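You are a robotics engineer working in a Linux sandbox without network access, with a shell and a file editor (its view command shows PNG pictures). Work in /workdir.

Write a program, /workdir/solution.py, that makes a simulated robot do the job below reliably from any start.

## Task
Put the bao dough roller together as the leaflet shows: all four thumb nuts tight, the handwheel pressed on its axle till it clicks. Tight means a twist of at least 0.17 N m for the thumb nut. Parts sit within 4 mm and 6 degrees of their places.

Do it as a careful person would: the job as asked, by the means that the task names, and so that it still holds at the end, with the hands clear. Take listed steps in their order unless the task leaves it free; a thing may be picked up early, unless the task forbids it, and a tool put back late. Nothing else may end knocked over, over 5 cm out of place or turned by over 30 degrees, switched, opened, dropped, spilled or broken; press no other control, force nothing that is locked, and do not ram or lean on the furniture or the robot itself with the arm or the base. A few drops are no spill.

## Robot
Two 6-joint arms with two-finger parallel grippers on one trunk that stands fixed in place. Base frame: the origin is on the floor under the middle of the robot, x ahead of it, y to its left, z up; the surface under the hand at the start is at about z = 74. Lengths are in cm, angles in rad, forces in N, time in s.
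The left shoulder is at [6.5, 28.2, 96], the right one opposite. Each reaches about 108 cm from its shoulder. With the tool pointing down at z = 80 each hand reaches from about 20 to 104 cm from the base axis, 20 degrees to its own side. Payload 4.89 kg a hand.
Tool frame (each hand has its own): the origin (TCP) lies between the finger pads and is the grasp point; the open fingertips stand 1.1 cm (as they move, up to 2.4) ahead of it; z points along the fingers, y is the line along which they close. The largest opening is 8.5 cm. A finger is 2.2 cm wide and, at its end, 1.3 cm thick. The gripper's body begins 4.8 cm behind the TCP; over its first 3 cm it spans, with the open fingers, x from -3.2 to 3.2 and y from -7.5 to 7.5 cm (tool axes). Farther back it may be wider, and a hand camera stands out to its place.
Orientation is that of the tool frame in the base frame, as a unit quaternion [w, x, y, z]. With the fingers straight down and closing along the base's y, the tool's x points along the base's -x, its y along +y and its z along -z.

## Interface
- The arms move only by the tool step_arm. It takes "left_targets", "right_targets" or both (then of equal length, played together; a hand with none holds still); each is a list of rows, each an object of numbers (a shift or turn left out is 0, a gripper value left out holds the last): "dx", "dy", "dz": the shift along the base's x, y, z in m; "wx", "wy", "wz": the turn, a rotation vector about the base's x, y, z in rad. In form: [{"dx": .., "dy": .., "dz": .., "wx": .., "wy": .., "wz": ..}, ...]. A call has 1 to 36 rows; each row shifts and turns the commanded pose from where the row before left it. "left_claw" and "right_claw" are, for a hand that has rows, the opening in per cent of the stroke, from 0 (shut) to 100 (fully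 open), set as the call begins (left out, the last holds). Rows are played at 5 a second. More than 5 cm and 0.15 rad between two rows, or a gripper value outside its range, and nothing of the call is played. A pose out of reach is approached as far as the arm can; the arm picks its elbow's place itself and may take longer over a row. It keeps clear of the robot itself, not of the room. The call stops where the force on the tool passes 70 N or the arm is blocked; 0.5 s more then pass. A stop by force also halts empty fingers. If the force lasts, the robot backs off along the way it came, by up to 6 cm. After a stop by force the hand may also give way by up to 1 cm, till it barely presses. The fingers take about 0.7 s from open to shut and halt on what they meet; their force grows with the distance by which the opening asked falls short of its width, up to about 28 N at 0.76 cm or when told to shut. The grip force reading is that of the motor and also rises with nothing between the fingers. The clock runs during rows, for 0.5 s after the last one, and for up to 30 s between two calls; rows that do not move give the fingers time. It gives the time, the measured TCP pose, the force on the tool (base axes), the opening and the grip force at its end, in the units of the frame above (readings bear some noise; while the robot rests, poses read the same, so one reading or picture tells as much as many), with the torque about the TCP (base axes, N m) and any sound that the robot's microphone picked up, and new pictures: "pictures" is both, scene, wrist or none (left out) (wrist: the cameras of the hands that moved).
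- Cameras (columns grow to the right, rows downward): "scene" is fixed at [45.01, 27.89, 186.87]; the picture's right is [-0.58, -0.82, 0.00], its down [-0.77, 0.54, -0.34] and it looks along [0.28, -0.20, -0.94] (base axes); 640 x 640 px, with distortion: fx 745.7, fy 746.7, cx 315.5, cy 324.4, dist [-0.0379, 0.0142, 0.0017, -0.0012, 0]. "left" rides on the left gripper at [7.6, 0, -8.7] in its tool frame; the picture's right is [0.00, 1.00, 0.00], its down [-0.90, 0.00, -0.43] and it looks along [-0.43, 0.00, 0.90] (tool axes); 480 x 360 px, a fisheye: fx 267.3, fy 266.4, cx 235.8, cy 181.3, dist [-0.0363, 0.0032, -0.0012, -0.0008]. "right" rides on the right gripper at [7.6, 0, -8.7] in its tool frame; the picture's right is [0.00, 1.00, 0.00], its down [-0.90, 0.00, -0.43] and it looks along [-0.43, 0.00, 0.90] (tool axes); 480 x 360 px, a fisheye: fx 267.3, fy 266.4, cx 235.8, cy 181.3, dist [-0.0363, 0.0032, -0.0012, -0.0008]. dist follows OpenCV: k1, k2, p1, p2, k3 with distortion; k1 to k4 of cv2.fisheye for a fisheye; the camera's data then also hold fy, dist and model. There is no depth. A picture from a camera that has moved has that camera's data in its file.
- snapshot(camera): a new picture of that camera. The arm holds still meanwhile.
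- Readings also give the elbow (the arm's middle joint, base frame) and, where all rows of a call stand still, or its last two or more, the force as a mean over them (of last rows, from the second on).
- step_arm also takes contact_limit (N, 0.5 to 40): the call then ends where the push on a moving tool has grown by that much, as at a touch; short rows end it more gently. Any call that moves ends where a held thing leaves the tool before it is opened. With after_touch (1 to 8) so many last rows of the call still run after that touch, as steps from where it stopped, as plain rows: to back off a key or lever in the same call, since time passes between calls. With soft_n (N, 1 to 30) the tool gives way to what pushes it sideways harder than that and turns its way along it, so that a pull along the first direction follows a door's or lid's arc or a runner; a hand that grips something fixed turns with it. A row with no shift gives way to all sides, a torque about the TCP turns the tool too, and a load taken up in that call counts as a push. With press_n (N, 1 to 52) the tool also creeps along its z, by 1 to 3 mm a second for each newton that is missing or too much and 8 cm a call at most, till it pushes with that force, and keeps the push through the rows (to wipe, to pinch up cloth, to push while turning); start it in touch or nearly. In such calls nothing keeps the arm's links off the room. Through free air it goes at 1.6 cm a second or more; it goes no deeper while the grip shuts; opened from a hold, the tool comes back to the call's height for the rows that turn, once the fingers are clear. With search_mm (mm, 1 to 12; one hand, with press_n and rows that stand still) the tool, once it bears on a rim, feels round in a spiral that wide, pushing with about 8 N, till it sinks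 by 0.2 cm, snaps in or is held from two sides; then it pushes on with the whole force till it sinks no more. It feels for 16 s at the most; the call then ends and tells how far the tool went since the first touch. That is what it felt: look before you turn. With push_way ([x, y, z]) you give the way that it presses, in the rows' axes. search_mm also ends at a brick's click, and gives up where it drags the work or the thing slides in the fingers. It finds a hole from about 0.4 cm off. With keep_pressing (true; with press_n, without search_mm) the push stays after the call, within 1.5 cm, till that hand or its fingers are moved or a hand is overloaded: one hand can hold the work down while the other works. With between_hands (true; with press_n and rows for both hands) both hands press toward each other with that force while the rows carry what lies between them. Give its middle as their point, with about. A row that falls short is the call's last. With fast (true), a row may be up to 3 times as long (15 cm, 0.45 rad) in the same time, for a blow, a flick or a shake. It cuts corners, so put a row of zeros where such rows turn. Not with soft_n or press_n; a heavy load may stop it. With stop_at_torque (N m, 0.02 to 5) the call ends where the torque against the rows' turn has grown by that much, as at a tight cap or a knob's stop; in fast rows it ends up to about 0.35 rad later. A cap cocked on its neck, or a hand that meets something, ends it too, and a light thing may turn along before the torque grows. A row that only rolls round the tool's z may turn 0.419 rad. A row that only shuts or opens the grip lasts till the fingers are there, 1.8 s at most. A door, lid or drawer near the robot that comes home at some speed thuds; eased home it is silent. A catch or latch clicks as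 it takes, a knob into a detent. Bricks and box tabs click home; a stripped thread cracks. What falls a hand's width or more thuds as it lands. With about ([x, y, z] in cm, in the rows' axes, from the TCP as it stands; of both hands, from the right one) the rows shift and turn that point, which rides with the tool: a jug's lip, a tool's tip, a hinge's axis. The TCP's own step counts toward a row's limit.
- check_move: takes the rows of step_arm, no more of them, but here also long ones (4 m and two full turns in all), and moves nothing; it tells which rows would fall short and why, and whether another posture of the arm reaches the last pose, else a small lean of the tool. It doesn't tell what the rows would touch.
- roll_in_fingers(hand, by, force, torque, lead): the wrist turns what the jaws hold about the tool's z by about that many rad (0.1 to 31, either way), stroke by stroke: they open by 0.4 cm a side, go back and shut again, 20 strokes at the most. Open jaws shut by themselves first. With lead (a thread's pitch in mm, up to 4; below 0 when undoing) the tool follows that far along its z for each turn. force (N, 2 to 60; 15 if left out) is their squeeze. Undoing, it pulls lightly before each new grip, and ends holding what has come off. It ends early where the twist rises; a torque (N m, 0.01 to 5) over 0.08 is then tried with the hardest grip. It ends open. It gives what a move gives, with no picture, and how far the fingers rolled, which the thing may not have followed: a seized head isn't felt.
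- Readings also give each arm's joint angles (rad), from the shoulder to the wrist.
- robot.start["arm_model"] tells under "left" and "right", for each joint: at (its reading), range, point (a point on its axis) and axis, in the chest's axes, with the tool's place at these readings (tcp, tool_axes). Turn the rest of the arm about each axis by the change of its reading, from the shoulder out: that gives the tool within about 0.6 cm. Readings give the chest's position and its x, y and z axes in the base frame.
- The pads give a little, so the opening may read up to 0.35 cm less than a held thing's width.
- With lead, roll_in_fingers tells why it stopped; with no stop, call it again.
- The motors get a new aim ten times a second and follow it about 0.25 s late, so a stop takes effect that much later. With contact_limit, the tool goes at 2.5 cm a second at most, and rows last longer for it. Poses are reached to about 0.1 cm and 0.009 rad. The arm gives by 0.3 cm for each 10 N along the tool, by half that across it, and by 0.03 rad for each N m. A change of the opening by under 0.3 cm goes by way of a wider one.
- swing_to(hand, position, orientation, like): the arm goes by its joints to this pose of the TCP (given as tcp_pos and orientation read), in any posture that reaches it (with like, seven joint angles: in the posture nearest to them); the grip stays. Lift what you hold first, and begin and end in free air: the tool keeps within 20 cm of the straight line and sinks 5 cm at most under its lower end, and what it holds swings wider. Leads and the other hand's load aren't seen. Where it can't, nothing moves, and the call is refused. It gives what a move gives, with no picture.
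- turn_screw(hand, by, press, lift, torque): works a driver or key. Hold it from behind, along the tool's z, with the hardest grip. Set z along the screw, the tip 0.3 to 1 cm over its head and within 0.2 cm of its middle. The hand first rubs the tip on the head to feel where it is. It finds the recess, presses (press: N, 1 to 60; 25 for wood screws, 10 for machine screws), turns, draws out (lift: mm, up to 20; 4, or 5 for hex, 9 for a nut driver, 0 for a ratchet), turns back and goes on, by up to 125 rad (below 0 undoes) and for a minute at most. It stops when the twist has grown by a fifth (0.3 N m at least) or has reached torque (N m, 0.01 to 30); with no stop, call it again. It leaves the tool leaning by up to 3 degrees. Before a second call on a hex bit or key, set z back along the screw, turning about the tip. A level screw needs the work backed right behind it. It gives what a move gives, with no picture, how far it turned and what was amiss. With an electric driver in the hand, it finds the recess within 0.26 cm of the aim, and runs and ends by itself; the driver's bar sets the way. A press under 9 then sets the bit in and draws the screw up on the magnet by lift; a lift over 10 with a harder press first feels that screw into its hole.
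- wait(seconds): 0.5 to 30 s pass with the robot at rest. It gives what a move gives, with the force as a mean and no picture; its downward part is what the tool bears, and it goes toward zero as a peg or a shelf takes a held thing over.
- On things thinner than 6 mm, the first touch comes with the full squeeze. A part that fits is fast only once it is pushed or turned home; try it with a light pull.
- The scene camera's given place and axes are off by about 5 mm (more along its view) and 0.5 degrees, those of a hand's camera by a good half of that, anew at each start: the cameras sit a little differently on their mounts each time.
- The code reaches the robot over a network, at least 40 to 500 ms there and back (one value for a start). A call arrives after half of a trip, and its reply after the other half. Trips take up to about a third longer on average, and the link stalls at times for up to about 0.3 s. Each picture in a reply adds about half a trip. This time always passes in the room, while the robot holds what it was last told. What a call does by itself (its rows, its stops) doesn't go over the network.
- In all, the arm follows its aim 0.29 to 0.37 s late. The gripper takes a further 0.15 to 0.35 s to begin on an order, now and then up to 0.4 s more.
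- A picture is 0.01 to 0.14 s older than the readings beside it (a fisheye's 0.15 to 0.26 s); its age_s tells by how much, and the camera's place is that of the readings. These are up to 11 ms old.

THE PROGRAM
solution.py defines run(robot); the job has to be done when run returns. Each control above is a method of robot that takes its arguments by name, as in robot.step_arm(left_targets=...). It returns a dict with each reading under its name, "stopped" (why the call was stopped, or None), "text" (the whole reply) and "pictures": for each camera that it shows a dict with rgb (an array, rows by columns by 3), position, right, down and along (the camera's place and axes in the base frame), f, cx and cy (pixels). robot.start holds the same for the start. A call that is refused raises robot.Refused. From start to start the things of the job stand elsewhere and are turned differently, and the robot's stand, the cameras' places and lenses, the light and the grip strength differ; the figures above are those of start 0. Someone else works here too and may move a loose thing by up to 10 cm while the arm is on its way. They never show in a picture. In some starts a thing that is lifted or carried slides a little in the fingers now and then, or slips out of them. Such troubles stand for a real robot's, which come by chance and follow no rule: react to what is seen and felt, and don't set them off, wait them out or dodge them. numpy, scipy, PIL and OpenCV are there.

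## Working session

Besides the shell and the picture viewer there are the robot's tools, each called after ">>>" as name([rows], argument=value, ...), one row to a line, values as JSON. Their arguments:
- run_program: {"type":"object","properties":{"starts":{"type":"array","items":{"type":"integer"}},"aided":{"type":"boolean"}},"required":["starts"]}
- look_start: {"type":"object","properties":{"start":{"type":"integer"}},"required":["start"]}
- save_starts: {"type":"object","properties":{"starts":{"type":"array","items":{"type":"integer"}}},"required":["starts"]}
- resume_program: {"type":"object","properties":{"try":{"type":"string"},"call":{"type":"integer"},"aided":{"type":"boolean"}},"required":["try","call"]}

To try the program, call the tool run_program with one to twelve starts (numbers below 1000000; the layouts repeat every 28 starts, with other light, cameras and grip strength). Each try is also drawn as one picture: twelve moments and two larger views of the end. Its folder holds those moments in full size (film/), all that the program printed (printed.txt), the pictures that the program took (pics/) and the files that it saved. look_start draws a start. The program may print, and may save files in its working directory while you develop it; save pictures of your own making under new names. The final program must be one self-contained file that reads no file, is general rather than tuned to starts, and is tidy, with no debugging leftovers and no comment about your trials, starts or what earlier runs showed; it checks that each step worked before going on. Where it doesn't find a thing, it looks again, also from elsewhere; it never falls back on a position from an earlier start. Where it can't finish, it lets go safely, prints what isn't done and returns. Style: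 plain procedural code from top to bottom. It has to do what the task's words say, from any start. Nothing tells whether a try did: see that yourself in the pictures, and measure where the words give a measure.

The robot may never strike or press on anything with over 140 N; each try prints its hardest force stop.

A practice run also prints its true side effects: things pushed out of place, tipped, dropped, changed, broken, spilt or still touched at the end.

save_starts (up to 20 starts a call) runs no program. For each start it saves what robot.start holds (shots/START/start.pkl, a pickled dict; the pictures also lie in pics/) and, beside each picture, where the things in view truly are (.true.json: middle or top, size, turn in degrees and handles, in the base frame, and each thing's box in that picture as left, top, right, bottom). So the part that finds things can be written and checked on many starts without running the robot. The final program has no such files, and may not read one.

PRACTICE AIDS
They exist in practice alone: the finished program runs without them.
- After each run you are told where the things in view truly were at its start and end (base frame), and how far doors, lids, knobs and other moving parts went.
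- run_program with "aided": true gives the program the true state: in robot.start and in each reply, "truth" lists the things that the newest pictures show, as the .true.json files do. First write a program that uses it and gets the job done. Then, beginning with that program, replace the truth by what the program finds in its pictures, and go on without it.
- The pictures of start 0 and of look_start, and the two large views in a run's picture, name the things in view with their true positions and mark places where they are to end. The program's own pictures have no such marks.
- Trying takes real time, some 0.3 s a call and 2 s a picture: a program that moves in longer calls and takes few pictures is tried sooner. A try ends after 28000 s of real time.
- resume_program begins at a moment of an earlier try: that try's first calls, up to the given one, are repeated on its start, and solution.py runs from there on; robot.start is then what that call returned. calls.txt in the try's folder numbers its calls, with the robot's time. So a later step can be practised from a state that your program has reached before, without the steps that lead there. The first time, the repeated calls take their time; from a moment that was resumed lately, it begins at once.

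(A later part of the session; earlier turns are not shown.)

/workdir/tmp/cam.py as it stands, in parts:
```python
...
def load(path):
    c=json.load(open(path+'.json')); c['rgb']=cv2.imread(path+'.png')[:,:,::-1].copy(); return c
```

>>> run_program(starts=[0])

```text
start 0: the program ran to its end; ended at 77 s after 29 calls; force stops 0; side effects: none; picture: runs/008_start0/film.png
truly, at the start (base frame, cm): brass block middle [65.8, 44.2, 75.3], turned 128.0 degrees; brass block middle [77.6, 19.2, 75.3], turned -84.0 degrees; white block middle [65.4, 20.6, 76.0], turned 90.0 degrees; white block middle [82.6, 29.7, 76.0], turned -131.0 degrees; black block middle [66.9, 27.2, 75.2], turned -143.0 degrees; black block middle [70.0, 35.2, 75.2], turned -110.0 degrees; wooden roller middle [67.2, -30.1, 76.3], turned 19.0 degrees; steel roller middle [73.8, -29.0, 76.3], turned 19.0 degrees; finger guard middle [84.4, -25.5, 75.0], turned 88.0 degrees; feed shelf middle [94.3, 27.4, 75.0], turned 116.0 degrees; dough tray middle [93.7, 5.2, 75.1], turned -82.0 degrees; thumb nut middle [73.9, 13.9, 74.7], turned -1.0 degrees; thumb nut middle [89.5, -8.2, 74.7], turned -56.0 degrees; thumb nut middle [64.4, -12.3, 74.7], turned 0.0 degrees; thumb nut middle [94.3, -9.8, 74.7], turned 175.0 degrees; handwheel middle [96.3, -36.5, 76.1], turned 164.0 degrees
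truly, at the end (base frame, cm): brass block middle [65.8, 44.2, 75.3], turned 128.0 degrees; brass block middle [77.6, 19.2, 75.3], turned -84.0 degrees; white block middle [65.4, 20.6, 76.0], turned 90.0 degrees; white block middle [82.6, 29.7, 76.0], turned -131.0 degrees; black block middle [66.9, 27.2, 75.2], turned -143.0 degrees; black block middle [70.0, 35.2, 75.2], turned -110.0 degrees; wooden roller middle [67.2, -30.1, 76.3], turned 19.0 degrees; steel roller middle [73.8, -29.0, 76.3], turned 19.0 degrees; finger guard middle [84.4, -25.5, 75.0], turned 88.0 degrees; feed shelf middle [94.3, 27.4, 75.0], turned 116.0 degrees; dough tray middle [93.7, 5.2, 75.1], turned -82.0 degrees; thumb nut middle [73.9, 13.9, 74.7], turned -1.0 degrees; thumb nut middle [89.5, -8.2, 74.7], turned -56.0 degrees; thumb nut middle [64.4, -12.3, 74.7], turned 0.0 degrees; thumb nut middle [94.3, -9.8, 74.7], turned 175.0 degrees; handwheel middle [96.3, -36.5, 76.1], turned 164.0 degrees
left 0 0.15 [-0.    0.04  0.02] None
left 0 -0.25 [ 0.07 -0.06  0.01] None
left 0.8 0 [-0.1  -0.02  0.  ] None
left 1.57 0.1 [ 0.01  0.03 -0.01] None
left 1.57 -0.25 [ 0.   -0.05  0.  ] None
left 2.3 0.1 [-0.06  0.06 -0.01] None
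left 1.0 0.2 [ 0.07 -0.13 -0.  ] None
left -0.8 0 [-0.04  0.05 -0.01] None
left -1.57 0.1 [ 0.12  0.04 -0.09] None
left -1.57 -0.25 [-0.1   0.01  0.06] None
left -2.3 0.1 [ 0.03 -0.06  0.02] None
left 0 0 [ 0.04 -0.04 -0.16] None
right 0 0.15 [-0.02  0.22 -0.11] None
right 0 -0.25 [-0.01 -0.08  0.01] None
right 0.8 0 [ 0.05 -0.01  0.03] None
right 1.57 0.1 [-0.04  0.1   0.02] None
right 1.57 -0.25 [-0.02 -0.11  0.04] None
right 2.3 0.1 [ 0.05  0.12 -0.03] None
right 1.0 0.2 [-0.04  0.01  0.02] None
right -0.8 0 [-0.03 -0.02  0.  ] None
right -1.57 0.1 [-0.02 -0.01 -0.04] None
right -1.57 -0.25 [ 0.02 -0.   -0.05] None
right -2.3 0.1 [-0.07 -0.04  0.06] None
right 0 0 [ 0.05 -0.07 -0.05] None
```

```bash
mkdir -p /workdir/src; cd /workdir/src; cat > a_geom.py <<'EOF'
import cv2
import numpy as np
from scipy.spatial.transform import Rotation

X, Y, Z = np.eye(3)


# ---------------------------------------------------------------- poses (4 x 4, cm)

def shift(*p):
    T = np.eye(4)
    T[:3, 3] = np.ravel(p)
    return T


def turn(vector):
    T = np.eye(4)
    T[:3, :3] = Rotation.from_rotvec(vector).as_matrix()
    return T


def inv(T):
    return np.linalg.inv(T)


def carry(T, points):
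    return np.asarray(points, float) @ T[:3, :3].T + T[:3, 3]


def rotvec(T):
    return Rotation.from_matrix(T[:3, :3]).as_rotvec()


def nudge(step):
    """The pose of a small shift (step[:3]) and turn (step[3:])."""
    return shift(step[:3]) @ turn(step[3:])


def length(v):
    return np.linalg.norm(v, axis=-1)


def unit(v):
    return v / (length(v)[..., None] + 1e-12)


def wrap(angle):
    return (angle + np.pi) % (2 * np.pi) - np.pi


# ---------------------------------------------------------------- shapes

def box(centre, size):
    return np.array(centre, float), np.array(size, float) / 2, None


def rod(centre, axis, diameter, long):
    half = np.full(3, diameter / 2)
    half[axis] = long / 2
    return np.array(centre, float), half, axis


def line(a, b, spacing=0.25):
    """Edge samples, each a point and a direction."""
    a, b = np.array(a, float), np.array(b, float)
    n = max(1, int(length(b - a) / spacing + 0.37))
    points = a + np.outer((np.arange(n) + 0.5) / n, b - a)
    return np.hstack([points, np.tile(unit(b - a), (n, 1))])


def ring(centre, axis, diameter, n=24):
    angle = np.arange(n)[:, None] * 2 * np.pi / n
    a, b = np.delete(np.eye(3), axis, 0)
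    points = centre + diameter / 2 * (np.cos(angle) * a + np.sin(angle) * b)
    return np.hstack([points, np.cos(angle) * b - np.sin(angle) * a])


def rims(solid, spacing=0.25):
    """The sharp edges of a box or a rod."""
    centre, half, axis = solid
    if axis is not None:
        along, diameter = half[axis] * np.eye(3)[axis], 2 * half[axis - 1]
        return np.vstack([ring(centre + s * along, axis, diameter, int(10 * diameter + 6.5)) for s in (-1, 1)])
    edges = []
    for k in range(3):
        a, b, c = np.roll(np.diag(half), k, 0)
        edges += [line(centre + s * b + t * c - a, centre + s * b + t * c + a, spacing)
                  for s in (-1, 1) for t in (-1, 1)]
    return np.vstack(edges)


def outline(shape, eye):
    """All edge samples of a shape, with the flanks of its rods as seen from the eye."""
    edges = [shape["edges"]]
    for centre, half, axis in shape["solids"]:
        if axis is not None:
            along, radius = np.eye(3)[axis], half[axis - 1]
            toward = (eye - centre) * (1 - along)
            if length(toward) > 1.5 * radius:
                sine = radius / length(toward)
                for side in (-1, 1):
                    flank = centre + radius * (sine * unit(toward)
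                                               + side * np.sqrt(1 - sine ** 2) * np.cross(along, unit(toward)))
                    edges.append(line(flank - half * along, flank + half * along))
    return np.vstack(edges)


def hidden(solids, points, eye, grow=-0.03):
    """Which of the points the solids hide from the eye."""
    ray = eye - points + 1e-9
    out = np.zeros(len(points), bool)
    for centre, half, axis in solids:
        q, half = points - centre, half + grow
        t1, t2 = (-half - q) / ray, (half - q) / ray
        enter, leave = np.minimum(t1, t2).max(1), np.maximum(t1, t2).min(1)
        if axis is not None:
            flat_q, flat_ray = np.delete(q, axis, 1), np.delete(ray, axis, 1)
            a, b = (flat_ray ** 2).sum(1), (flat_q * flat_ray).sum(1)
            root = np.sqrt(np.maximum(b * b - a * ((flat_q ** 2).sum(1) - half[axis - 1] ** 2), 0))
            enter, leave = np.maximum(enter, (-b - root) / a), np.minimum(leave, (-b + root) / a)
        out |= (leave > np.maximum(enter, 0)) & (enter < 1)
    return out


def distance(solids, points):
    """Each point's distance from the nearest of the solids; below 0 inside."""
    nearest = np.full(points.shape[:-1], np.inf)
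    for centre, half, axis in solids:
        q = np.abs(points - centre) - half
        if axis is not None:
            radial = length(np.delete(points - centre, axis, -1)) - half[axis - 1]
            q = np.stack([q[..., axis], radial], -1)
        nearest = np.minimum(nearest, length(np.maximum(q, 0)) + np.minimum(q.max(-1), 0))
    return nearest
EOF
cd /workdir; python3 - <<'EOF'
import pickle,numpy as np,sys
sys.path.insert(0,'src')
from a_geom import *
np.set_printoptions(precision=4,suppress=True,linewidth=200)
L=pickle.load(open('runs/008_start0/calib.pkl','rb'))
for hand in ('left','right'):
    M=[]
    for h,r in L:
        if h!=hand: continue
        q=r[h+'_orientation']; T=shift(r[h+'_tcp_pos']); T[:3,:3]=Rotation.from_quat([*q[1:],q[0]]).as_matrix()
        c=r['pictures'][h]; C=shift(c['position']); C[:3,:3]=np.array([c['right'],c['down'],c['along']]).T
        m=inv(T)@C; M.append(np.r_[m[:3,3],rotvec(m)])
    M=np.array(M); print(M.mean(0),M.std(0)); print(nudge(M.mean(0)))
print(L[0][1]['text'])
print(L[3][1]['truth'] if 'truth' in L[3][1] else None, L[3][1].keys())
EOF
```

```text
[ 7.6632  0.0084 -8.7087 -0.3491 -0.3491  1.5406] [0.0507 0.0647 0.0226 0.0009 0.0016 0.0005]
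[[ 0.0018 -0.9025 -0.4307  7.6632]
 [ 1.      0.0018  0.0004  0.0084]
 [ 0.0004 -0.4307  0.9025 -8.7087]
 [ 0.      0.      0.      1.    ]]
[ 7.6361 -0.0052 -8.6605 -0.3491 -0.3489  1.5406] [0.0209 0.0152 0.0146 0.0011 0.0014 0.0005]
[[ 0.0018 -0.9026 -0.4306  7.6361]
 [ 1.      0.0017  0.0005 -0.0052]
 [ 0.0003 -0.4306  0.9026 -8.6605]
 [ 0.      0.      0.      1.    ]]
t: 6.4
left_tcp_pos: [73.21, 1.84, 89.24]
left_orientation: [-0.075, 0.0, 0.997, 0.002]
left_force: [-1.0, 0.0, 1.0]
left_mean force: [0.34, -0.37, -0.26]
left_moment: [0.01, 0.02, 0.02]
left_finger_gap: 8.5
left_gripper_force: 0.0
left_joint angles: [0.351, 0.862, 0.0, 0.941, 1.663, 1.522, 0.349]
left_elbow: [36.05, 30.13, 123.63]
right_tcp_pos: [59.89, -45.14, 104.97]
right_orientation: [0.0, 0.0, 1.0, 0.0]
right_force: [0.6, 0.6, -0.6]
right_mean force: [0.01, 0.07, 0.07]
right_moment: [-0.01, 0.0, 0.0]
right_finger_gap: 8.52
right_gripper_force: 0.1
right_joint angles: [-0.309, 0.098, 0.0, 1.707, 1.806, 1.571, -0.309]
right_elbow: [9.89, -42.67, 138.49]
left joints allow a turn about the tool's z of: [3.316, -2.618]
chest position: [0.02, -0.0, 95.99]
chest axes: [[1.0, 0.0, -0.0001], [0.0, 1.0, 0.0], [0.0001, 0.0, 1.0]]
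None dict_keys(['stopped', 'text', 't', 'left_tcp_pos', 'left_orientation', 'left_force', 'left_mean force', 'left_moment', 'left_finger_gap', 'left_gripper_force', 'left_joint angles', 'left_elbow', 'right_tcp_pos', 'right_orientation', 'right_force', 'right_mean force', 'right_moment', 'right_finger_gap', 'right_gripper_force', 'right_joint angles', 'right_elbow', "left joints allow a turn about the tool's z of", 'chest position', 'chest axes', 'pictures'])
```

```bash
cd /workdir; python3 - <<'EOF'
import pickle,numpy as np,sys
sys.path.insert(0,'src')
from a_geom import *
np.set_printoptions(precision=3,suppress=True,linewidth=200)
L=pickle.load(open('runs/008_start0/calib.pkl','rb'))
for hand in ('left','right'):
    A=[];b=[]
    for h,r in L:
        if h!=hand: continue
        q=r[h+'_orientation']; T=shift(r[h+'_tcp_pos']); T[:3,:3]=Rotation.from_quat([*q[1:],q[0]]).as_matrix()
        c=r['pictures'][h]; C=shift(c['position']); C[:3,:3]=np.array([c['right'],c['down'],c['along']]).T
        R=C[:3,:3]@turn([-0.3491,-0.3490,1.5406])[:3,:3].T
        A.append(np.hstack([R,np.eye(3)])); b.append(C[:3,3]-T[:3,3])
    A=np.vstack(A); b=np.concatenate(b)
    x=np.linalg.lstsq(A,b,rcond=None)[0]; print(x); print((A@x-b).reshape(-1,3).T)
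EOF
```

```text
[ 7.641  0.006 -8.684 -0.07  -0.01   0.025]
[[ 0.019  0.011  0.009  0.001  0.013 -0.009 -0.005 -0.021 -0.007  0.018 -0.006 -0.023]
 [ 0.035  0.006 -0.004 -0.    -0.004 -0.003 -0.002 -0.014  0.001 -0.004 -0.002 -0.012]
 [-0.014 -0.017  0.012  0.005  0.014  0.011  0.033 -0.01  -0.002 -0.013 -0.01  -0.009]]
[ 7.638  0.001 -8.632  0.009 -0.017  0.029]
[[ 0.022  0.038 -0.004 -0.014 -0.017  0.039 -0.014  0.001 -0.014  0.002 -0.017 -0.022]
 [ 0.013 -0.019  0.003  0.017 -0.019 -0.004  0.008  0.007  0.003  0.001 -0.007 -0.004]
 [ 0.012 -0.03   0.005  0.023  0.004  0.018 -0.002 -0.003  0.012 -0.006  0.    -0.032]]
```

```bash
cd /workdir/src; cat > c_vision.py <<'EOF'


# ---------------------------------------------------------------- pictures

def project(view, points):
    """Pixels of base-frame points in a hand camera's fisheye picture."""
    p = (points - view["pose"][:3, 3]) @ view["pose"][:3, :3]
    radius = np.hypot(p[..., 0], p[..., 1]) + 1e-9
    angle = np.minimum(np.arctan2(radius, p[..., 2]), 1.4)
    bent = angle * np.polyval([*view["dist"][::-1], 1], angle ** 2) / radius
    return p[..., :2] * bent[..., None] * view["focal"] + view["centre"]


def sample(image, pixels):
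    """The image at pixels of the shape (rows, columns, 2)."""
    return cv2.remap(image, pixels.astype(np.float32), None, cv2.INTER_LINEAR, borderMode=cv2.BORDER_REPLICATE)


def in_picture(view, pixels):
    height, width = view["image"].shape[:2]
    inside = (pixels > 4).all(-1) & (pixels < [width - 5, height - 5]).all(-1)
    return inside & (length(pixels - view["centre"]) < view["focal"][0])


def in_sight(view, points, others):
    """Which points lie in the picture, behind neither the fingers nor the other (shape, pose) bodies."""
    eye = view["pose"][:3, 3]
    seen = in_picture(view, project(view, points))
    for solids, pose, grow in [(view["fingers"], view["tool"], 0.08)] + [(s["solids"], p, 0.0) for s, p in others]:
        back = inv(pose)
        seen &= ~hidden(solids, carry(back, points), carry(back, eye), grow)
    return seen


def visible_edges(view, shape, pose, others):
    """The shape's edge samples that the view should show, in the shape's frame."""
    eye = carry(inv(pose), view["pose"][:3, 3])
    edges = outline(shape, eye)
    edges = edges[~hidden(shape["solids"], edges[:, :3], eye)]
    return edges[in_sight(view, carry(pose, edges[:, :3]), others)]


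def match_edges(view, edges, pose, reach):
    """Search across each edge sample, up to reach pixels, for the picture's edge.

    Gives the samples' points, how their pixel moves across the edge with the point,
    the offsets found and the edges' strengths from 0 to 1.
    """
    points = carry(pose, edges[:, :3])
    pixels = project(view, points)
    slope = np.stack([project(view, points + 0.01 * a) - pixels for a in (X, Y, Z)], -1) / 0.01
    along = unit(np.einsum("nij,nj->ni", slope, edges[:, 3:] @ pose[:3, :3].T))
    across = along[:, ::-1] * [1, -1]
    steps = np.arange(-reach - 1, reach + 1.1, 0.5)
    probe = pixels[:, None] + steps[:, None] * across[:, None]
    change = [sum(sample(view["image"], probe + s * along[:, None] + d * across[:, None]) for s in (-1, 0, 1))
              for d in (-0.6, 0.6)]
    contrast = length(change[1] - change[0]) / 3
    peak = (contrast[:, 1:-1] >= contrast[:, :-2]) & (contrast[:, 1:-1] > contrast[:, 2:])
    merit = peak * contrast[:, 1:-1] * np.exp(-0.5 * (steps[1:-1] / (0.7 * reach)) ** 2)
    rows, best = np.arange(len(points)), merit.argmax(1) + 1
    before, top, after = (contrast[rows, best + k] for k in (-1, 0, 1))
    offset = steps[best] + 0.25 * np.clip((after - before) / (2 * top - before - after + 1e-9), -1, 1)
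    strength = peak.any(1) * np.clip((top - 0.02) / 0.06, 0, 1)
    return points, np.einsum("ni,nij->nj", across, slope), offset, strength


def trust(offset, strength, reach):
    return strength / (1 + (offset / (0.25 * reach)) ** 2) ** 2


def fit(shape, pose, views, leeway, others=(), reaches=(6, 6, 4, 4, 3, 2, 2, 2)):
    """Move the pose till the shape's edges lie on those of the pictures.

    leeway: how far it is expected to move along and about each of its own axes.
    Gives the pose and the share of its edges that were found.
    """
    start, stiffness = pose, 1 / (np.array(leeway, float) + 1e-4) ** 2
    for k, reach in enumerate(reaches):
        if k % 3 == 0:
            edges = [visible_edges(view, shape, pose, others) for view in views]
        found = [match_edges(view, e, pose, reach) for view, e in zip(views, edges) if len(e)]
        if sum(len(e) for e in edges) < 12:
            return pose, 0.0
        points, slope, offset, strength = map(np.concatenate, zip(*found))
        slope = slope @ pose[:3, :3]
        J = np.hstack([slope, np.cross(carry(inv(pose), points), slope)])
        moved = inv(start) @ pose
        step = np.zeros(6)
        for _ in range(4):
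            weighted = J.T * trust(offset - J @ step, strength, reach) / reach
            step = np.linalg.solve(weighted @ J + np.diag(stiffness),
                                   weighted @ offset - stiffness * np.r_[moved[:3, 3], rotvec(moved)])
        pose = pose @ nudge(step)
    return pose, float(np.mean(strength * np.exp(-(offset - J @ step) ** 2)))
EOF
cat > /workdir/tmp/dev.py <<'EOF'
import pickle,sys,glob,json,time
import numpy as np
np.set_printoptions(precision=3,suppress=True,linewidth=200)
def mkview(c,gap=8.5):
    C=shift(c['position']); C[:3,:3]=Rotation.from_matrix(np.array([c['right'],c['down'],c['along']]).T).as_matrix()
    M=nudge(np.array([7.64,0,-8.67,-0.3491,-0.3490,1.5406]))
    im=np.log(cv2.GaussianBlur(c['rgb'].astype(np.float32),(0,0),0.6)+25)
    return dict(pose=C,given=C.copy(),tool=C@inv(M),focal=np.array([c['f'],c['fy']]),centre=np.array([c['cx'],c['cy']]),dist=np.array(c['dist']),image=im,rgb=c['rgb'],fingers=gripper(gap))
def loadpic(path):
    c=json.load(open(path+'.json')); c['rgb']=cv2.imread(path+'.png')[:,:,::-1].copy(); return c
def draw(view,bodies,s=3,others=(),crop=True,size=None,gamma=0.8):
    im=cv2.resize((255*(view['rgb']/255.)**gamma).astype(np.uint8),None,fx=s,fy=s,interpolation=cv2.INTER_CUBIC)
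    allp=[]
    for shape,pose in bodies:
        e=visible_edges(view,shape,pose,others)
        if not len(e): continue
        px=(project(view,carry(pose,e[:,:3]))+0.5)*s-0.5; allp.append(px)
        for p in px: cv2.circle(im,(int(p[0]*8),int(p[1]*8)),8,(0,255,0),-1,cv2.LINE_AA,3)
    if crop and allp:
        a=np.vstack(allp); c=(a.min(0)+a.max(0))/2; r=(a.max(0)-a.min(0)).max()/2+8*s
        im=cv2.getRectSubPix(im,(int(2*r),int(2*r)),(float(c[0]),float(c[1])))
    if size: im=cv2.resize(im,(size,size) if crop else (size,size*3//4),interpolation=cv2.INTER_AREA)
    return im
def sheet(ims,path,cols=4):
    h=max(i.shape[0] for i in ims); w=max(i.shape[1] for i in ims)
    M=np.zeros((h*((len(ims)+cols-1)//cols),w*cols,3),np.uint8)
    for k,i in enumerate(ims): M[(k//cols)*h:(k//cols)*h+i.shape[0],(k%cols)*w:(k%cols)*w+i.shape[1]]=i
    cv2.imwrite(path,M[:,:,::-1])
EOF
cat > /workdir/tmp/cad.py <<'EOF'
for f in ('src/a_geom.py','src/c_vision.py','tmp/dev.py'): exec(open('/workdir/'+f).read())
def gripper(gap):
    tip=np.interp(gap,[0,1.2,2.45,3.83,5.52,6.83,8.52],[2.38,2.43,2.40,2.28,2.02,1.67,1.08])
    s=[box((0,0,-7),(4.4,8,4.6))]
    for k in (-1,1):
        s+=[box((0,k*(gap/2+.375),tip-.3),(2.2,.75,.6)),box((0,k*(gap/2+.65),tip-2.45),(2.2,1.3,3.7)),box((0,k*(gap/2+1.5),tip-4.8),(3,3,2)),box((0,k*6.7,-6.3),(2.8,1.6,5.8))]
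    return s
def base(p):
    S=[box((p['pu'],0,p['pz']/2),(p['pl'],p['pw'],p['pz']))]
    for v in (-1,1):
        S.append(box((p['qu'],v*p['qv'],(p['pz']+p['qz'])/2),(p['ql'],p['qw'],p['qz']-p['pz'])))
        S.append(rod((p['qu'],v*p['qv'],(p['qz']+p['nz'])/2),2,p['nd'],p['nz']-p['qz']))
        S.append(box((p['ru'],v*p['rv'],(p['pz']+p['rz'])/2),(p['rl'],p['rw'],p['rz']-p['pz'])))
        S.append(box((p['ru']+v*p['rd'],0,(p['pz']+p['rz'])/2),(p['rw'],p['rm'],p['rz']-p['pz'])))
        S.append(box((p['tu'],v*p['tv'],p['tz']/2),(p['tl'],p['tw'],p['tz'])))
        for u in (-1,1): S.append(rod((u*p['su'],v*p['sv'],(p['pz']+p['sz'])/2),2,p['sd'],p['sz']-p['pz']))
    return dict(solids=S,edges=np.vstack([rims(s) for s in S]))
def bundle(make,p,views,poses,cams,free_cam=True,reaches=(8,8,6,6,4,4,3,3,2,2,2,2,2),fixed=(),zfree=0.0,extra=True):
    """views: list of (view, pose index, cam index)"""
    keys=[k for k in p if k not in fixed]; p0=dict(p)
    n=len(keys)+6*len(poses)+9*len(cams)
    for reach in reaches:
        Js=[];os=[];ss=[];vi=[]
        sh=make(p); shd=[make({**p,k:p[k]+1e-4}) for k in keys]
        for j,(v,ip,ic) in enumerate(views):
            v.setdefault('f0',v['focal'].copy()); v.setdefault('c0',v['centre'].copy())
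            v['pose']=v['given']@nudge(cams[ic][:6]); v['focal']=v['f0']*(1+cams[ic][6]); v['centre']=v['c0']+cams[ic][7:]
            pose=poses[ip]; eye=carry(inv(pose),v['pose'][:3,3])
            E=outline(sh,eye); m=~hidden(sh['solids'],E[:,:3],eye)&in_sight(v,carry(pose,E[:,:3]),())
            if m.sum()<3: continue
            pts,sl,off,st=match_edges(v,E[m],pose,reach)
            J=np.zeros((len(pts),n)); sb=sl@pose[:3,:3]
            for i,s2 in enumerate(shd):
                E2=outline(s2,eye)
                if len(E2)==len(E): J[:,i]=((E2[m,:3]-E[m,:3])/1e-4*sb).sum(1)
            o=len(keys)+6*ip; J[:,o:o+6]=np.hstack([sb,np.cross(E[m,:3],sb)])
            sc=sl@v['pose'][:3,:3]; o=len(keys)+6*len(poses)+9*ic
            J[:,o:o+6]=-np.hstack([sc,np.cross(carry(inv(v['pose']),pts),sc)])
            px=project(v,pts); al=unit(project(v,pts+0.01*E[m,3:]@pose[:3,:3].T)-px); ac=al[:,::-1]*[1,-1]
            J[:,o+6]=((px-v['centre'])*ac).sum(1); J[:,o+7:o+9]=ac
            Js.append(J);os.append(off);ss.append(st);vi.append(np.full(len(off),j))
        J,off,st,vi=map(np.concatenate,(Js,os,ss,vi))
        sig=np.r_[np.full(len(keys),0.1),np.tile([1,1,zfree+1e-5,1e-5,1e-5,1],len(poses)),np.tile(np.array([.3,.3,.3,.01,.01,.01,.01*extra,1*extra,1*extra])*free_cam+1e-6,len(cams))]
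        step=np.zeros(n)
        for _ in range(4):
            W=J.T*trust(off-J@step,st,reach); step=np.linalg.solve(W@J+np.diag(1/sig**2),W@off)
        for i,k in enumerate(keys): p[k]+=step[i]
        for i in range(len(poses)): poses[i]=poses[i]@nudge(step[len(keys)+6*i:][:6])
        for i in range(len(cams)): cams[i]=cams[i]+step[len(keys)+6*len(poses)+9*i:][:9]
    r=off-J@step
    print('support',np.mean(st*np.exp(-r**2)).round(3),'med',np.median(abs(r[st>.5])).round(3),{k:round(float(x),3) for k,x in p.items()})
    return p,poses,cams
EOF
cd /workdir; cat > tmp/t1.py <<'EOF'
exec(open('/workdir/tmp/cad.py').read())
L=pickle.load(open('runs/008_start0/calib.pkl','rb'))
views=[(mkview(r['pictures'][h]),int(h=='right'),int(h=='right')) for h,r in L]
p=dict(pu=.4,pl=22.5,pw=17.6,pz=.8,qu=-7.1,qv=5,qz=4.8,ql=4,qw=1.2,nz=6,nd=.5,ru=7.45,rv=6,rz=1.5,rl=3.8,rw=.4,rd=3.7,rm=7,tu=8,tv=9.9,tz=.2,tl=2.2,tw=2.2,su=2.4,sv=7,sz=11.5,sd=.7)
poses=[shift(74.55,1.8,74)]*2; cams=[np.zeros(9)]*2
p,poses,cams=bundle(base,p,views,poses,cams,extra=False,zfree=0.1)
for T in poses: print(T[:3,3],rotvec(T))
print(np.array(cams)*[1,1,1,100,100,100,100,1,1])
pickle.dump((p,poses,cams),open('tmp/cal0.pkl','wb'))
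for v,ip,ic in views:
    T,s=fit(base(p),poses[ip],[v],[1,1,0,0,0,1],reaches=(2,2,2)); print((T[:3,3]-poses[ip][:3,3])[:2],round(rotvec(T)[2],4),round(s,2),end=' | ')
sheet([draw(views[i][0],[(base(p),poses[views[i][1]])],s=4,size=950) for i in (1,16)],'tmp/a.png',2)
p,poses,cams=bundle(base,p,views,poses,cams,extra=True,zfree=0.1,reaches=(2,)*6)
for T in poses: print(T[:3,3],rotvec(T))
print(np.array(cams)*[1,1,1,100,100,100,100,1,1])
EOF
time python3 tmp/t1.py
```

```text
support 0.795 med 0.262 {'pu': 0.304, 'pl': 22.582, 'pw': 17.594, 'pz': 0.029, 'qu': -7.077, 'qv': 4.989, 'qz': 3.891, 'ql': 4.061, 'qw': 1.05, 'nz': 5.178, 'nd': 0.284, 'ru': 7.316, 'rv': 5.703, 'rz': 0.734, 'rl': 3.371, 'rw': 0.0, 'rd': 3.695, 'rm': 6.951, 'tu': 7.909, 'tv': 9.828, 'tz': -0.26, 'tl': 2.182, 'tw': 2.013, 'su': 2.392, 'sv': 6.971, 'sz': 10.815, 'sd': 0.729}
[74.442  2.018 74.496] [-0.    -0.    -0.001]
[74.516  2.005 74.548] [-0.    -0.     0.004]
[[ 0.106 -0.234  0.22   0.285  0.271  0.367 -0.    -0.    -0.   ]
 [ 0.028 -0.071  0.622 -0.146  0.519 -0.361 -0.    -0.    -0.   ]]
[ 0.002 -0.034] -0.0007 0.88 | [-0.001  0.011] -0.0008 0.84 | [-0.006  0.008] -0.0013 0.85 | [0.005 0.009] -0.0013 0.82 | [-0.008 -0.022] -0.001 0.76 | [0.008 0.006] -0.001 0.84 | [ 0.003 -0.033] 0.0005 0.81 | [ 0.015 -0.008] -0.0005 0.84 | [ 0.019 -0.011] -0.0005 0.79 | [-0.022  0.004] -0.0017 0.78 | [-0.004  0.004] -0.001 0.82 | [0.014 0.008] -0.0007 0.87 | [ 0.001 -0.003] 0.0044 0.87 | [-0.014  0.007] 0.0054 0.82 | [-0.004  0.001] 0.0042 0.83 | [0.015 0.007] 0.004 0.81 | [-0.004  0.014] 0.0043 0.77 | [-0.003  0.005] 0.0044 0.84 | [-0.    -0.012] 0.0053 0.79 | [ 0.014 -0.026] 0.0039 0.83 | [0.007 0.003] 0.004 0.78 | [-0.003  0.018] 0.0033 0.75 | [-0.001 -0.013] 0.0047 0.82 | [ 0.017 -0.004] 0.0037 0.85 | support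 0.816 med 0.233 {'pu': 0.315, 'pl': 22.773, 'pw': 17.734, 'pz': 0.012, 'qu': -7.125, 'qv': 5.012, 'qz': 3.916, 'ql': 4.095, 'qw': 1.066, 'nz': 5.189, 'nd': 0.287, 'ru': 7.375, 'rv': 5.75, 'rz': 0.723, 'rl': 3.4, 'rw': 0.0, 'rd': 3.729, 'rm': 7.009, 'tu': 7.984, 'tv': 9.908, 'tz': -0.348, 'tl': 2.176, 'tw': 2.017, 'su': 2.406, 'sv': 7.014, 'sz': 10.826, 'sd': 0.735}
[74.444  2.019 74.489] [-0.    -0.    -0.001]
[74.517  2.007 74.546] [-0.    -0.     0.005]
[[ 0.103 -0.235  0.277  0.748  0.155  0.387 -0.867 -0.344 -1.087]
 [ 0.016 -0.077  0.7    0.138  0.097 -0.416 -0.962 -1.219 -0.691]]
real	1m7.:00s
user	1m11.007s
sys	0m0.757s
```

View /workdir/tmp/a.png

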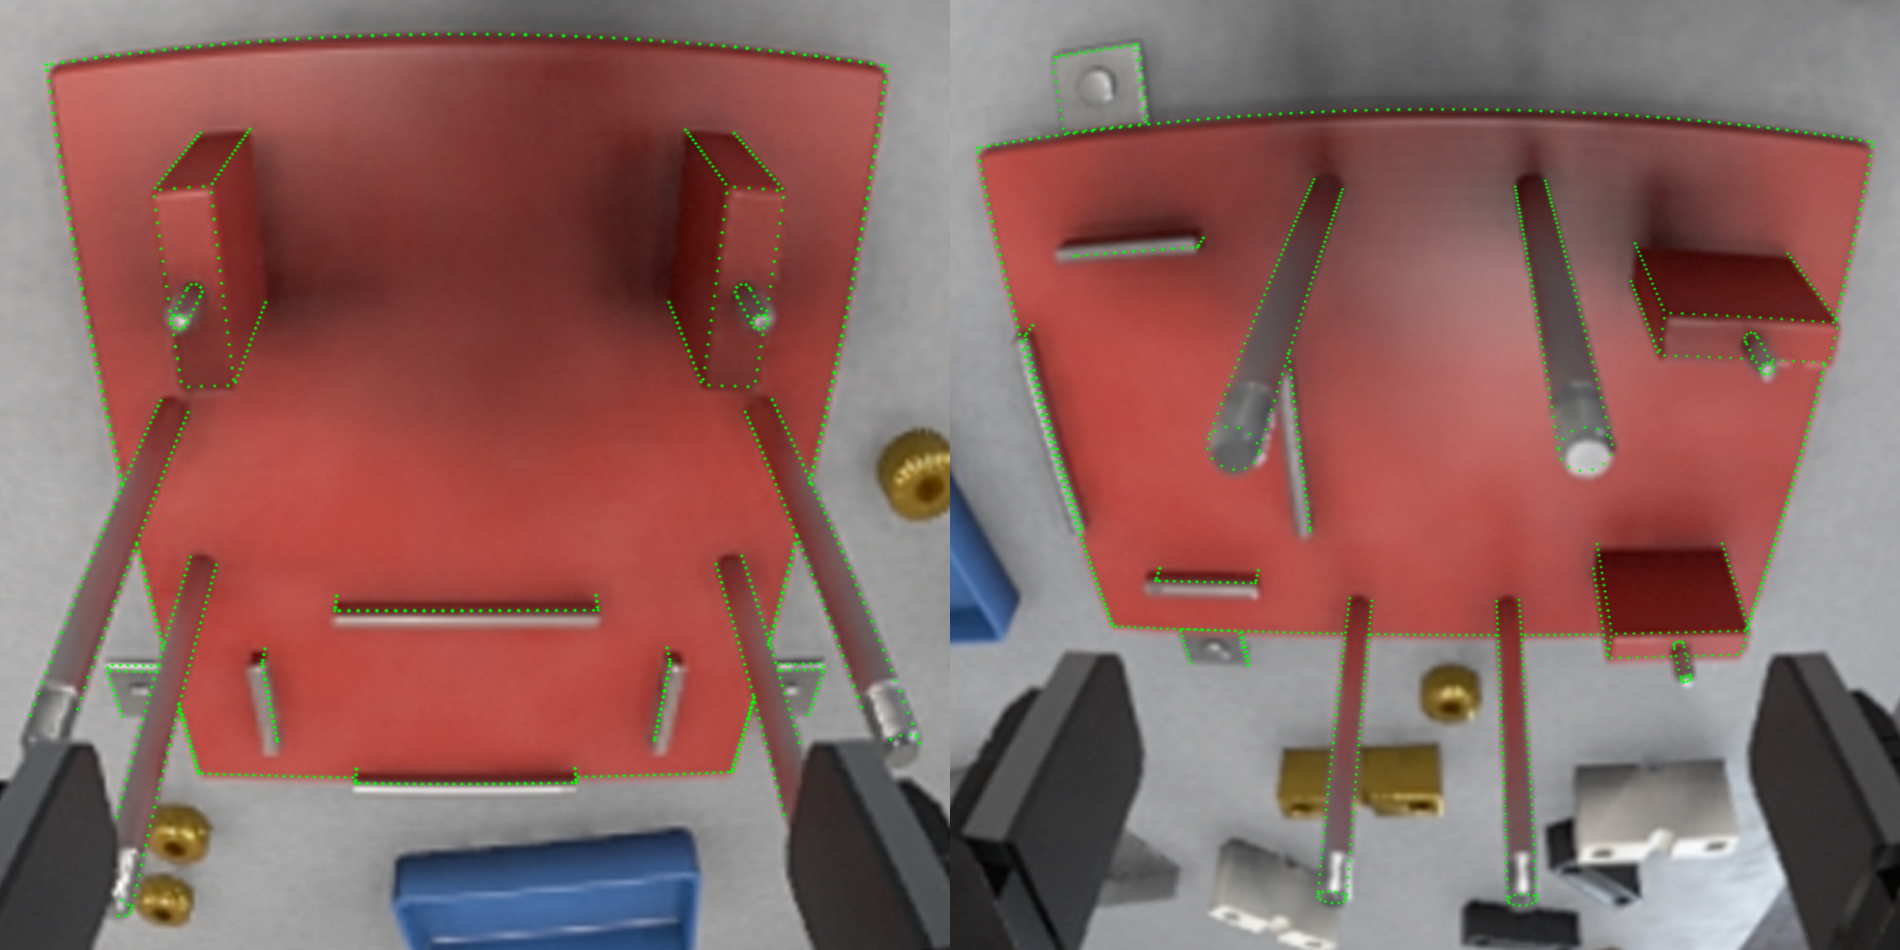

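```bash
cd /workdir; python3 - <<'EOF'
s=open('src/c_vision.py').read()
old=s[s.index('def visible_edges'):s.index('def match_edges')]
new='''def visible_edges(view, shape, pose, others):
    """The shape's edge samples that the view should show, without creases that crowd a contour."""
    eye = carry(inv(pose), view["pose"][:3, 3])
    edges = outline(shape, eye)
    edges = edges[~hidden(shape["solids"], edges[:, :3], eye)]
    edges = edges[in_sight(view, carry(pose, edges[:, :3]), others)]
    points = edges[:, :3]
    crease = edges[:, 6] > 0
    crease &= hidden(shape["solids"], points, points + 0.4 * unit(points - eye), -0.005)
    pixels = project(view, carry(pose, points))
    along = unit(project(view, carry(pose, points + 0.01 * edges[:, 3:6])) - pixels)
    crowded = ((length(pixels[crease, None] - pixels[~crease]) < 4.5)
               & (np.abs(along[crease] @ along[~crease].T) > 0.9)).any(1)
    return np.delete(edges, np.flatnonzero(crease)[crowded], 0)


'''
s=s.replace(old,new).replace('edges[:, 3:] @','edges[:, 3:6] @')
s=s.replace('''    contrast = length(change[1] - change[0]) / 3
''','''    contrast = length(change[1] - change[0]) / (change[0].mean((1, 2))[:, None] + 90)
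''')
open('src/c_vision.py','w').write(s)
s=open('src/a_geom.py').read()
s=s.replace('''    """Edge samples, each a point and a direction."""''','''    """Edge samples: each a point, a direction and whether it may be a faint crease."""''')
s=s.replace("np.tile(unit(b - a), (n, 1))])","np.tile(unit(b - a), (n, 1)), np.zeros((n, 1))])").replace("np.cos(angle) * b - np.sin(angle) * a])","np.cos(angle) * b - np.sin(angle) * a, np.zeros((n, 1))])")
old=s[s.index('def rims'):s.index('def outline')]
new='''def rims(solid, spacing=0.25):
    """The sharp edges of a box or a rod."""
    centre, half, axis = solid
    edges = []
    if axis is None:
        for k in range(3):
            a, b, c = np.roll(np.diag(half), k, 0)
            edges += [line(centre + s * b + t * c - a, centre + s * b + t * c + a, spacing)
                      for s in (-1, 1) for t in (-1, 1)]
    else:
        along, diameter = half[axis] * np.eye(3)[axis], 2 * half[axis - 1]
        edges = [ring(centre + s * along, axis, diameter, int(10 * diameter + 6.37)) for s in (-1, 1)]
    return np.vstack(edges) + np.eye(7)[6]


def rectangle(centre, size):
    corners = [centre + np.array([s * size[0], t * size[1], 0]) / 2 for s, t in ((-1, -1), (1, -1), (1, 1), (-1, 1))]
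    return np.vstack([line(corners[k - 1], corners[k]) for k in range(4)])


'''
s=s.replace(old,new)
open('src/a_geom.py','w').write(s)
s=open('tmp/dev.py').read()
s=s.replace("np.log(cv2.GaussianBlur(c['rgb'].astype(np.float32),(0,0),0.6)+25)","cv2.GaussianBlur(c['rgb'].astype(np.float32),(0,0),0.6)")
open('tmp/dev.py','w').write(s)
s=open('tmp/cad.py').read()
s=s.replace("E=outline(sh,eye); m=~hidden(sh['solids'],E[:,:3],eye)&in_sight(v,carry(pose,E[:,:3]),())","E=outline(sh,eye); V={e.tobytes() for e in visible_edges(v,sh,pose,v.get('others',()))}; m=np.array([e.tobytes() in V for e in E])")
s=s.replace("E[m,3:]","E[m,3:6]")
old=s[s.index('def base(p)'):s.index('def bundle')]
new='''def base(p):
    S=[box((p['pu'],0,p['pz']/2),(p['pl'],p['pw'],p['pz']))]; E=[rims(S[0],0.4)]
    for v in (-1,1):
        S.append(box((p['qu'],v*p['qv'],(p['pz']+p['qz'])/2),(p['ql'],p['qw'],p['qz']-p['pz']))); E.append(rims(S[-1]))
        S.append(rod((p['qu'],v*p['qv'],(p['qz']+p['nz'])/2),2,p['nd'],p['nz']-p['qz']))
        E.append(rectangle((p['ru'],v*p['rv'],p['rz']),(p['rl'],p['rw'])))
        E.append(rectangle((p['ru']+v*p['rd'],0,p['rz']),(p['rw'],p['rm'])))
        E.append(rectangle((p['tu'],v*p['tv'],p['tz']),(p['tl'],p['tw'])))
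        for u in (-1,1):
            S.append(rod((u*p['su'],v*p['sv'],(p['pz']+p['sz'])/2),2,p['sd'],p['sz']-p['pz']))
            E.append(ring((u*p['su'],v*p['sv'],p['tz2']),2,p['td'],12))
    return dict(solids=S,edges=np.vstack(E))
'''
s=s.replace(old,new)
open('tmp/cad.py','w').write(s)
EOF
cat > tmp/t1.py <<'EOF'
exec(open('/workdir/tmp/cad.py').read())
L=pickle.load(open('runs/008_start0/calib.pkl','rb'))
views=[(mkview(r['pictures'][h]),int(h=='right'),int(h=='right')) for h,r in L]
for f in sorted(glob.glob('runs/005_start0/pics/0[3-9]*.png'))[2:]+['runs/006_start0/pics/028_left.png','runs/006_start0/pics/030_left.png','runs/006_start0/pics/000_left.png','runs/006_start0/pics/000_right.png']:
    i=int('right' in f); views.append((mkview(loadpic(f[:-4])),i,i))
p=dict(pu=.3,pl=22.6,pw=17.6,pz=.8,qu=-7.1,qv=5,qz=4.6,ql=4,qw=1.2,nz=5.8,nd=.45,ru=7.4,rv=5.85,rz=1.6,rl=3.5,rw=.3,rd=3.65,rm=7,tu=7.95,tv=9.85,tz=.3,tl=2.2,tw=2.0,su=2.4,sv=7,sz=11.3,sd=.75,tz2=11.5,td=.55)
_,poses,cams=pickle.load(open('tmp/cal0.pkl','rb'))
poses=[shift(T[0,3],T[1,3],74) for T in poses]
p,poses,cams=bundle(base,p,views,poses,cams,extra=False,fixed=list(p),reaches=(6,4,4,3,3))
p,poses,cams=bundle(base,p,views,poses,cams,extra=False,fixed=('sz',),reaches=(3,3,2,2,2,2))
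for T in poses: print(T[:3,3],rotvec(T))
print(np.array(cams)*[1,1,1,100,100,100,100,1,1])
pickle.dump((p,poses,cams),open('tmp/cal1.pkl','wb'))
t=time.time()
for v,ip,ic in views:
    T,s=fit(base(p),poses[ip],[v],[1,1,0,0,0,1],reaches=(2,2,2)); print((T[:3,3]-poses[ip][:3,3])[:2],round(rotvec(T)[2],4),round(s,2),end=' | ')
print(time.time()-t)
sheet([draw(views[i][0],[(base(p),poses[views[i][1]])],s=4,size=950) for i in (1,16)],'tmp/a.png',2)
p,poses,cams=bundle(base,p,views,poses,cams,extra=True,fixed=('sz',),reaches=(2,)*3)
for T in poses: print(T[:3,3],rotvec(T))
print(np.array(cams)*[1,1,1,100,100,100,100,1,1])
EOF
time OMP_NUM_THREADS=1 python3 tmp/t1.py
```

```text
support 0.719 med 0.353 {'pu': 0.3, 'pl': 22.6, 'pw': 17.6, 'pz': 0.8, 'qu': -7.1, 'qv': 5.0, 'qz': 4.6, 'ql': 4.0, 'qw': 1.2, 'nz': 5.8, 'nd': 0.45, 'ru': 7.4, 'rv': 5.85, 'rz': 1.6, 'rl': 3.5, 'rw': 0.3, 'rd': 3.65, 'rm': 7.0, 'tu': 7.95, 'tv': 9.85, 'tz': 0.3, 'tl': 2.2, 'tw': 2.0, 'su': 2.4, 'sv': 7.0, 'sz': 11.3, 'sd': 0.75, 'tz2': 11.5, 'td': 0.55}
support 0.812 med 0.251 {'pu': 0.309, 'pl': 22.598, 'pw': 17.612, 'pz': 0.736, 'qu': -7.109, 'qv': 5.004, 'qz': 4.55, 'ql': 4.141, 'qw': 1.051, 'nz': 5.8, 'nd': 0.589, 'ru': 7.477, 'rv': 5.928, 'rz': 1.5, 'rl': 3.826, 'rw': 0.345, 'rd': 3.689, 'rm': 7.003, 'tu': 8.007, 'tv': 9.906, 'tz': 0.373, 'tl': 2.321, 'tw': 2.049, 'su': 2.404, 'sv': 7.002, 'sz': 11.3, 'sd': 0.769, 'tz2': 11.592, 'td': 0.589}
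[74.438  2.019 74.   ] [-0. -0.  0.]
[74.518  2.003 74.   ] [-0.    -0.    -0.001]
[[ 0.088 -0.192  0.017  0.253  0.364  0.346 -0.    -0.    -0.   ]
 [ 0.067 -0.069  0.485 -0.219  0.346  0.13  -0.    -0.    -0.   ]]
[ 0.012 -0.03 ] 0.0006 0.89 | [-0.002  0.013] 0.0002 0.85 | [-0.014 -0.008] -0.0005 0.87 | [0.003 0.008] -0.0002 0.84 | [-0.009 -0.002] 0.0004 0.83 | [0.007 0.002] -0.0009 0.86 | [ 0.009 -0.003] 0.0001 0.83 | [0.006 0.013] 0.0009 0.84 | [ 0.019 -0.014] 0.0008 0.82 | [-0.016 -0.016] -0.0003 0.83 | [-0.004 -0.001] 0.0009 0.84 | [0.024 0.018] 0.0003 0.85 | [-0.    -0.002] -0.0006 0.85 | [-0.007  0.011] -0.0004 0.82 | [-0.021 -0.012] -0.0014 0.83 | [0.013 0.002] -0.002 0.83 | [-0.007  0.038] -0.0007 0.84 | [-0.     0.002] -0.0015 0.85 | [ 0.014 -0.01 ] 0.0 0.8 | [-0.003 -0.002] -0.001 0.84 | [0.008 0.01 ] -0.0011 0.83 | [-0.002 -0.012] -0.0012 0.81 | [-0.001 -0.002] 0.0007 0.85 | [ 0.021 -0.017] -0.0016 0.82 | [ 0.001 -0.075] 0.0006 0.89 | [-0.009  0.017] 0.0003 0.85 | [-0.002  0.005] 0.0001 0.86 | [-0.042 -0.031] -0.0003 0.83 | [0.001 0.043] 0.0005 0.78 | [-0.01  -0.055] -0.0028 0.75 | [ 0.027 -0.021] 0.0006 0.86 | [-0.107  0.054] 0.002 0.85 | [ 0.021 -0.045] -0.0002 0.86 | [0.008 0.057] 0.0007 0.78 | 2.4770185947418213
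support 0.813 med 0.251 {'pu': 0.309, 'pl': 22.594, 'pw': 17.608, 'pz': 0.733, 'qu': -7.108, 'qv': 5.003, 'qz': 4.538, 'ql': 4.149, 'qw': 1.04, 'nz': 5.8, 'nd': 0.589, 'ru': 7.473, 'rv': 5.925, 'rz': 1.497, 'rl': 3.846, 'rw': 0.345, 'rd': 3.687, 'rm': 6.996, 'tu': 8.022, 'tv': 9.905, 'tz': 0.354, 'tl': 2.335, 'tw': 2.055, 'su': 2.403, 'sv': 7.001, 'sz': 11.3, 'sd': 0.769, 'tz2': 11.589, 'td': 0.589}
[74.439  2.019 74.   ] [-0. -0. -0.]
[74.518  2.004 74.   ] [-0. -0. -0.]
[[ 0.093 -0.193  0.013  0.609 -0.132  0.395  0.042 -1.228 -0.912]
 [ 0.056 -0.074  0.483  0.358  0.357  0.015  0.036 -0.092 -1.537]]
real	0m55.422s
user	0m53.985s
sys	0m0.752s
```

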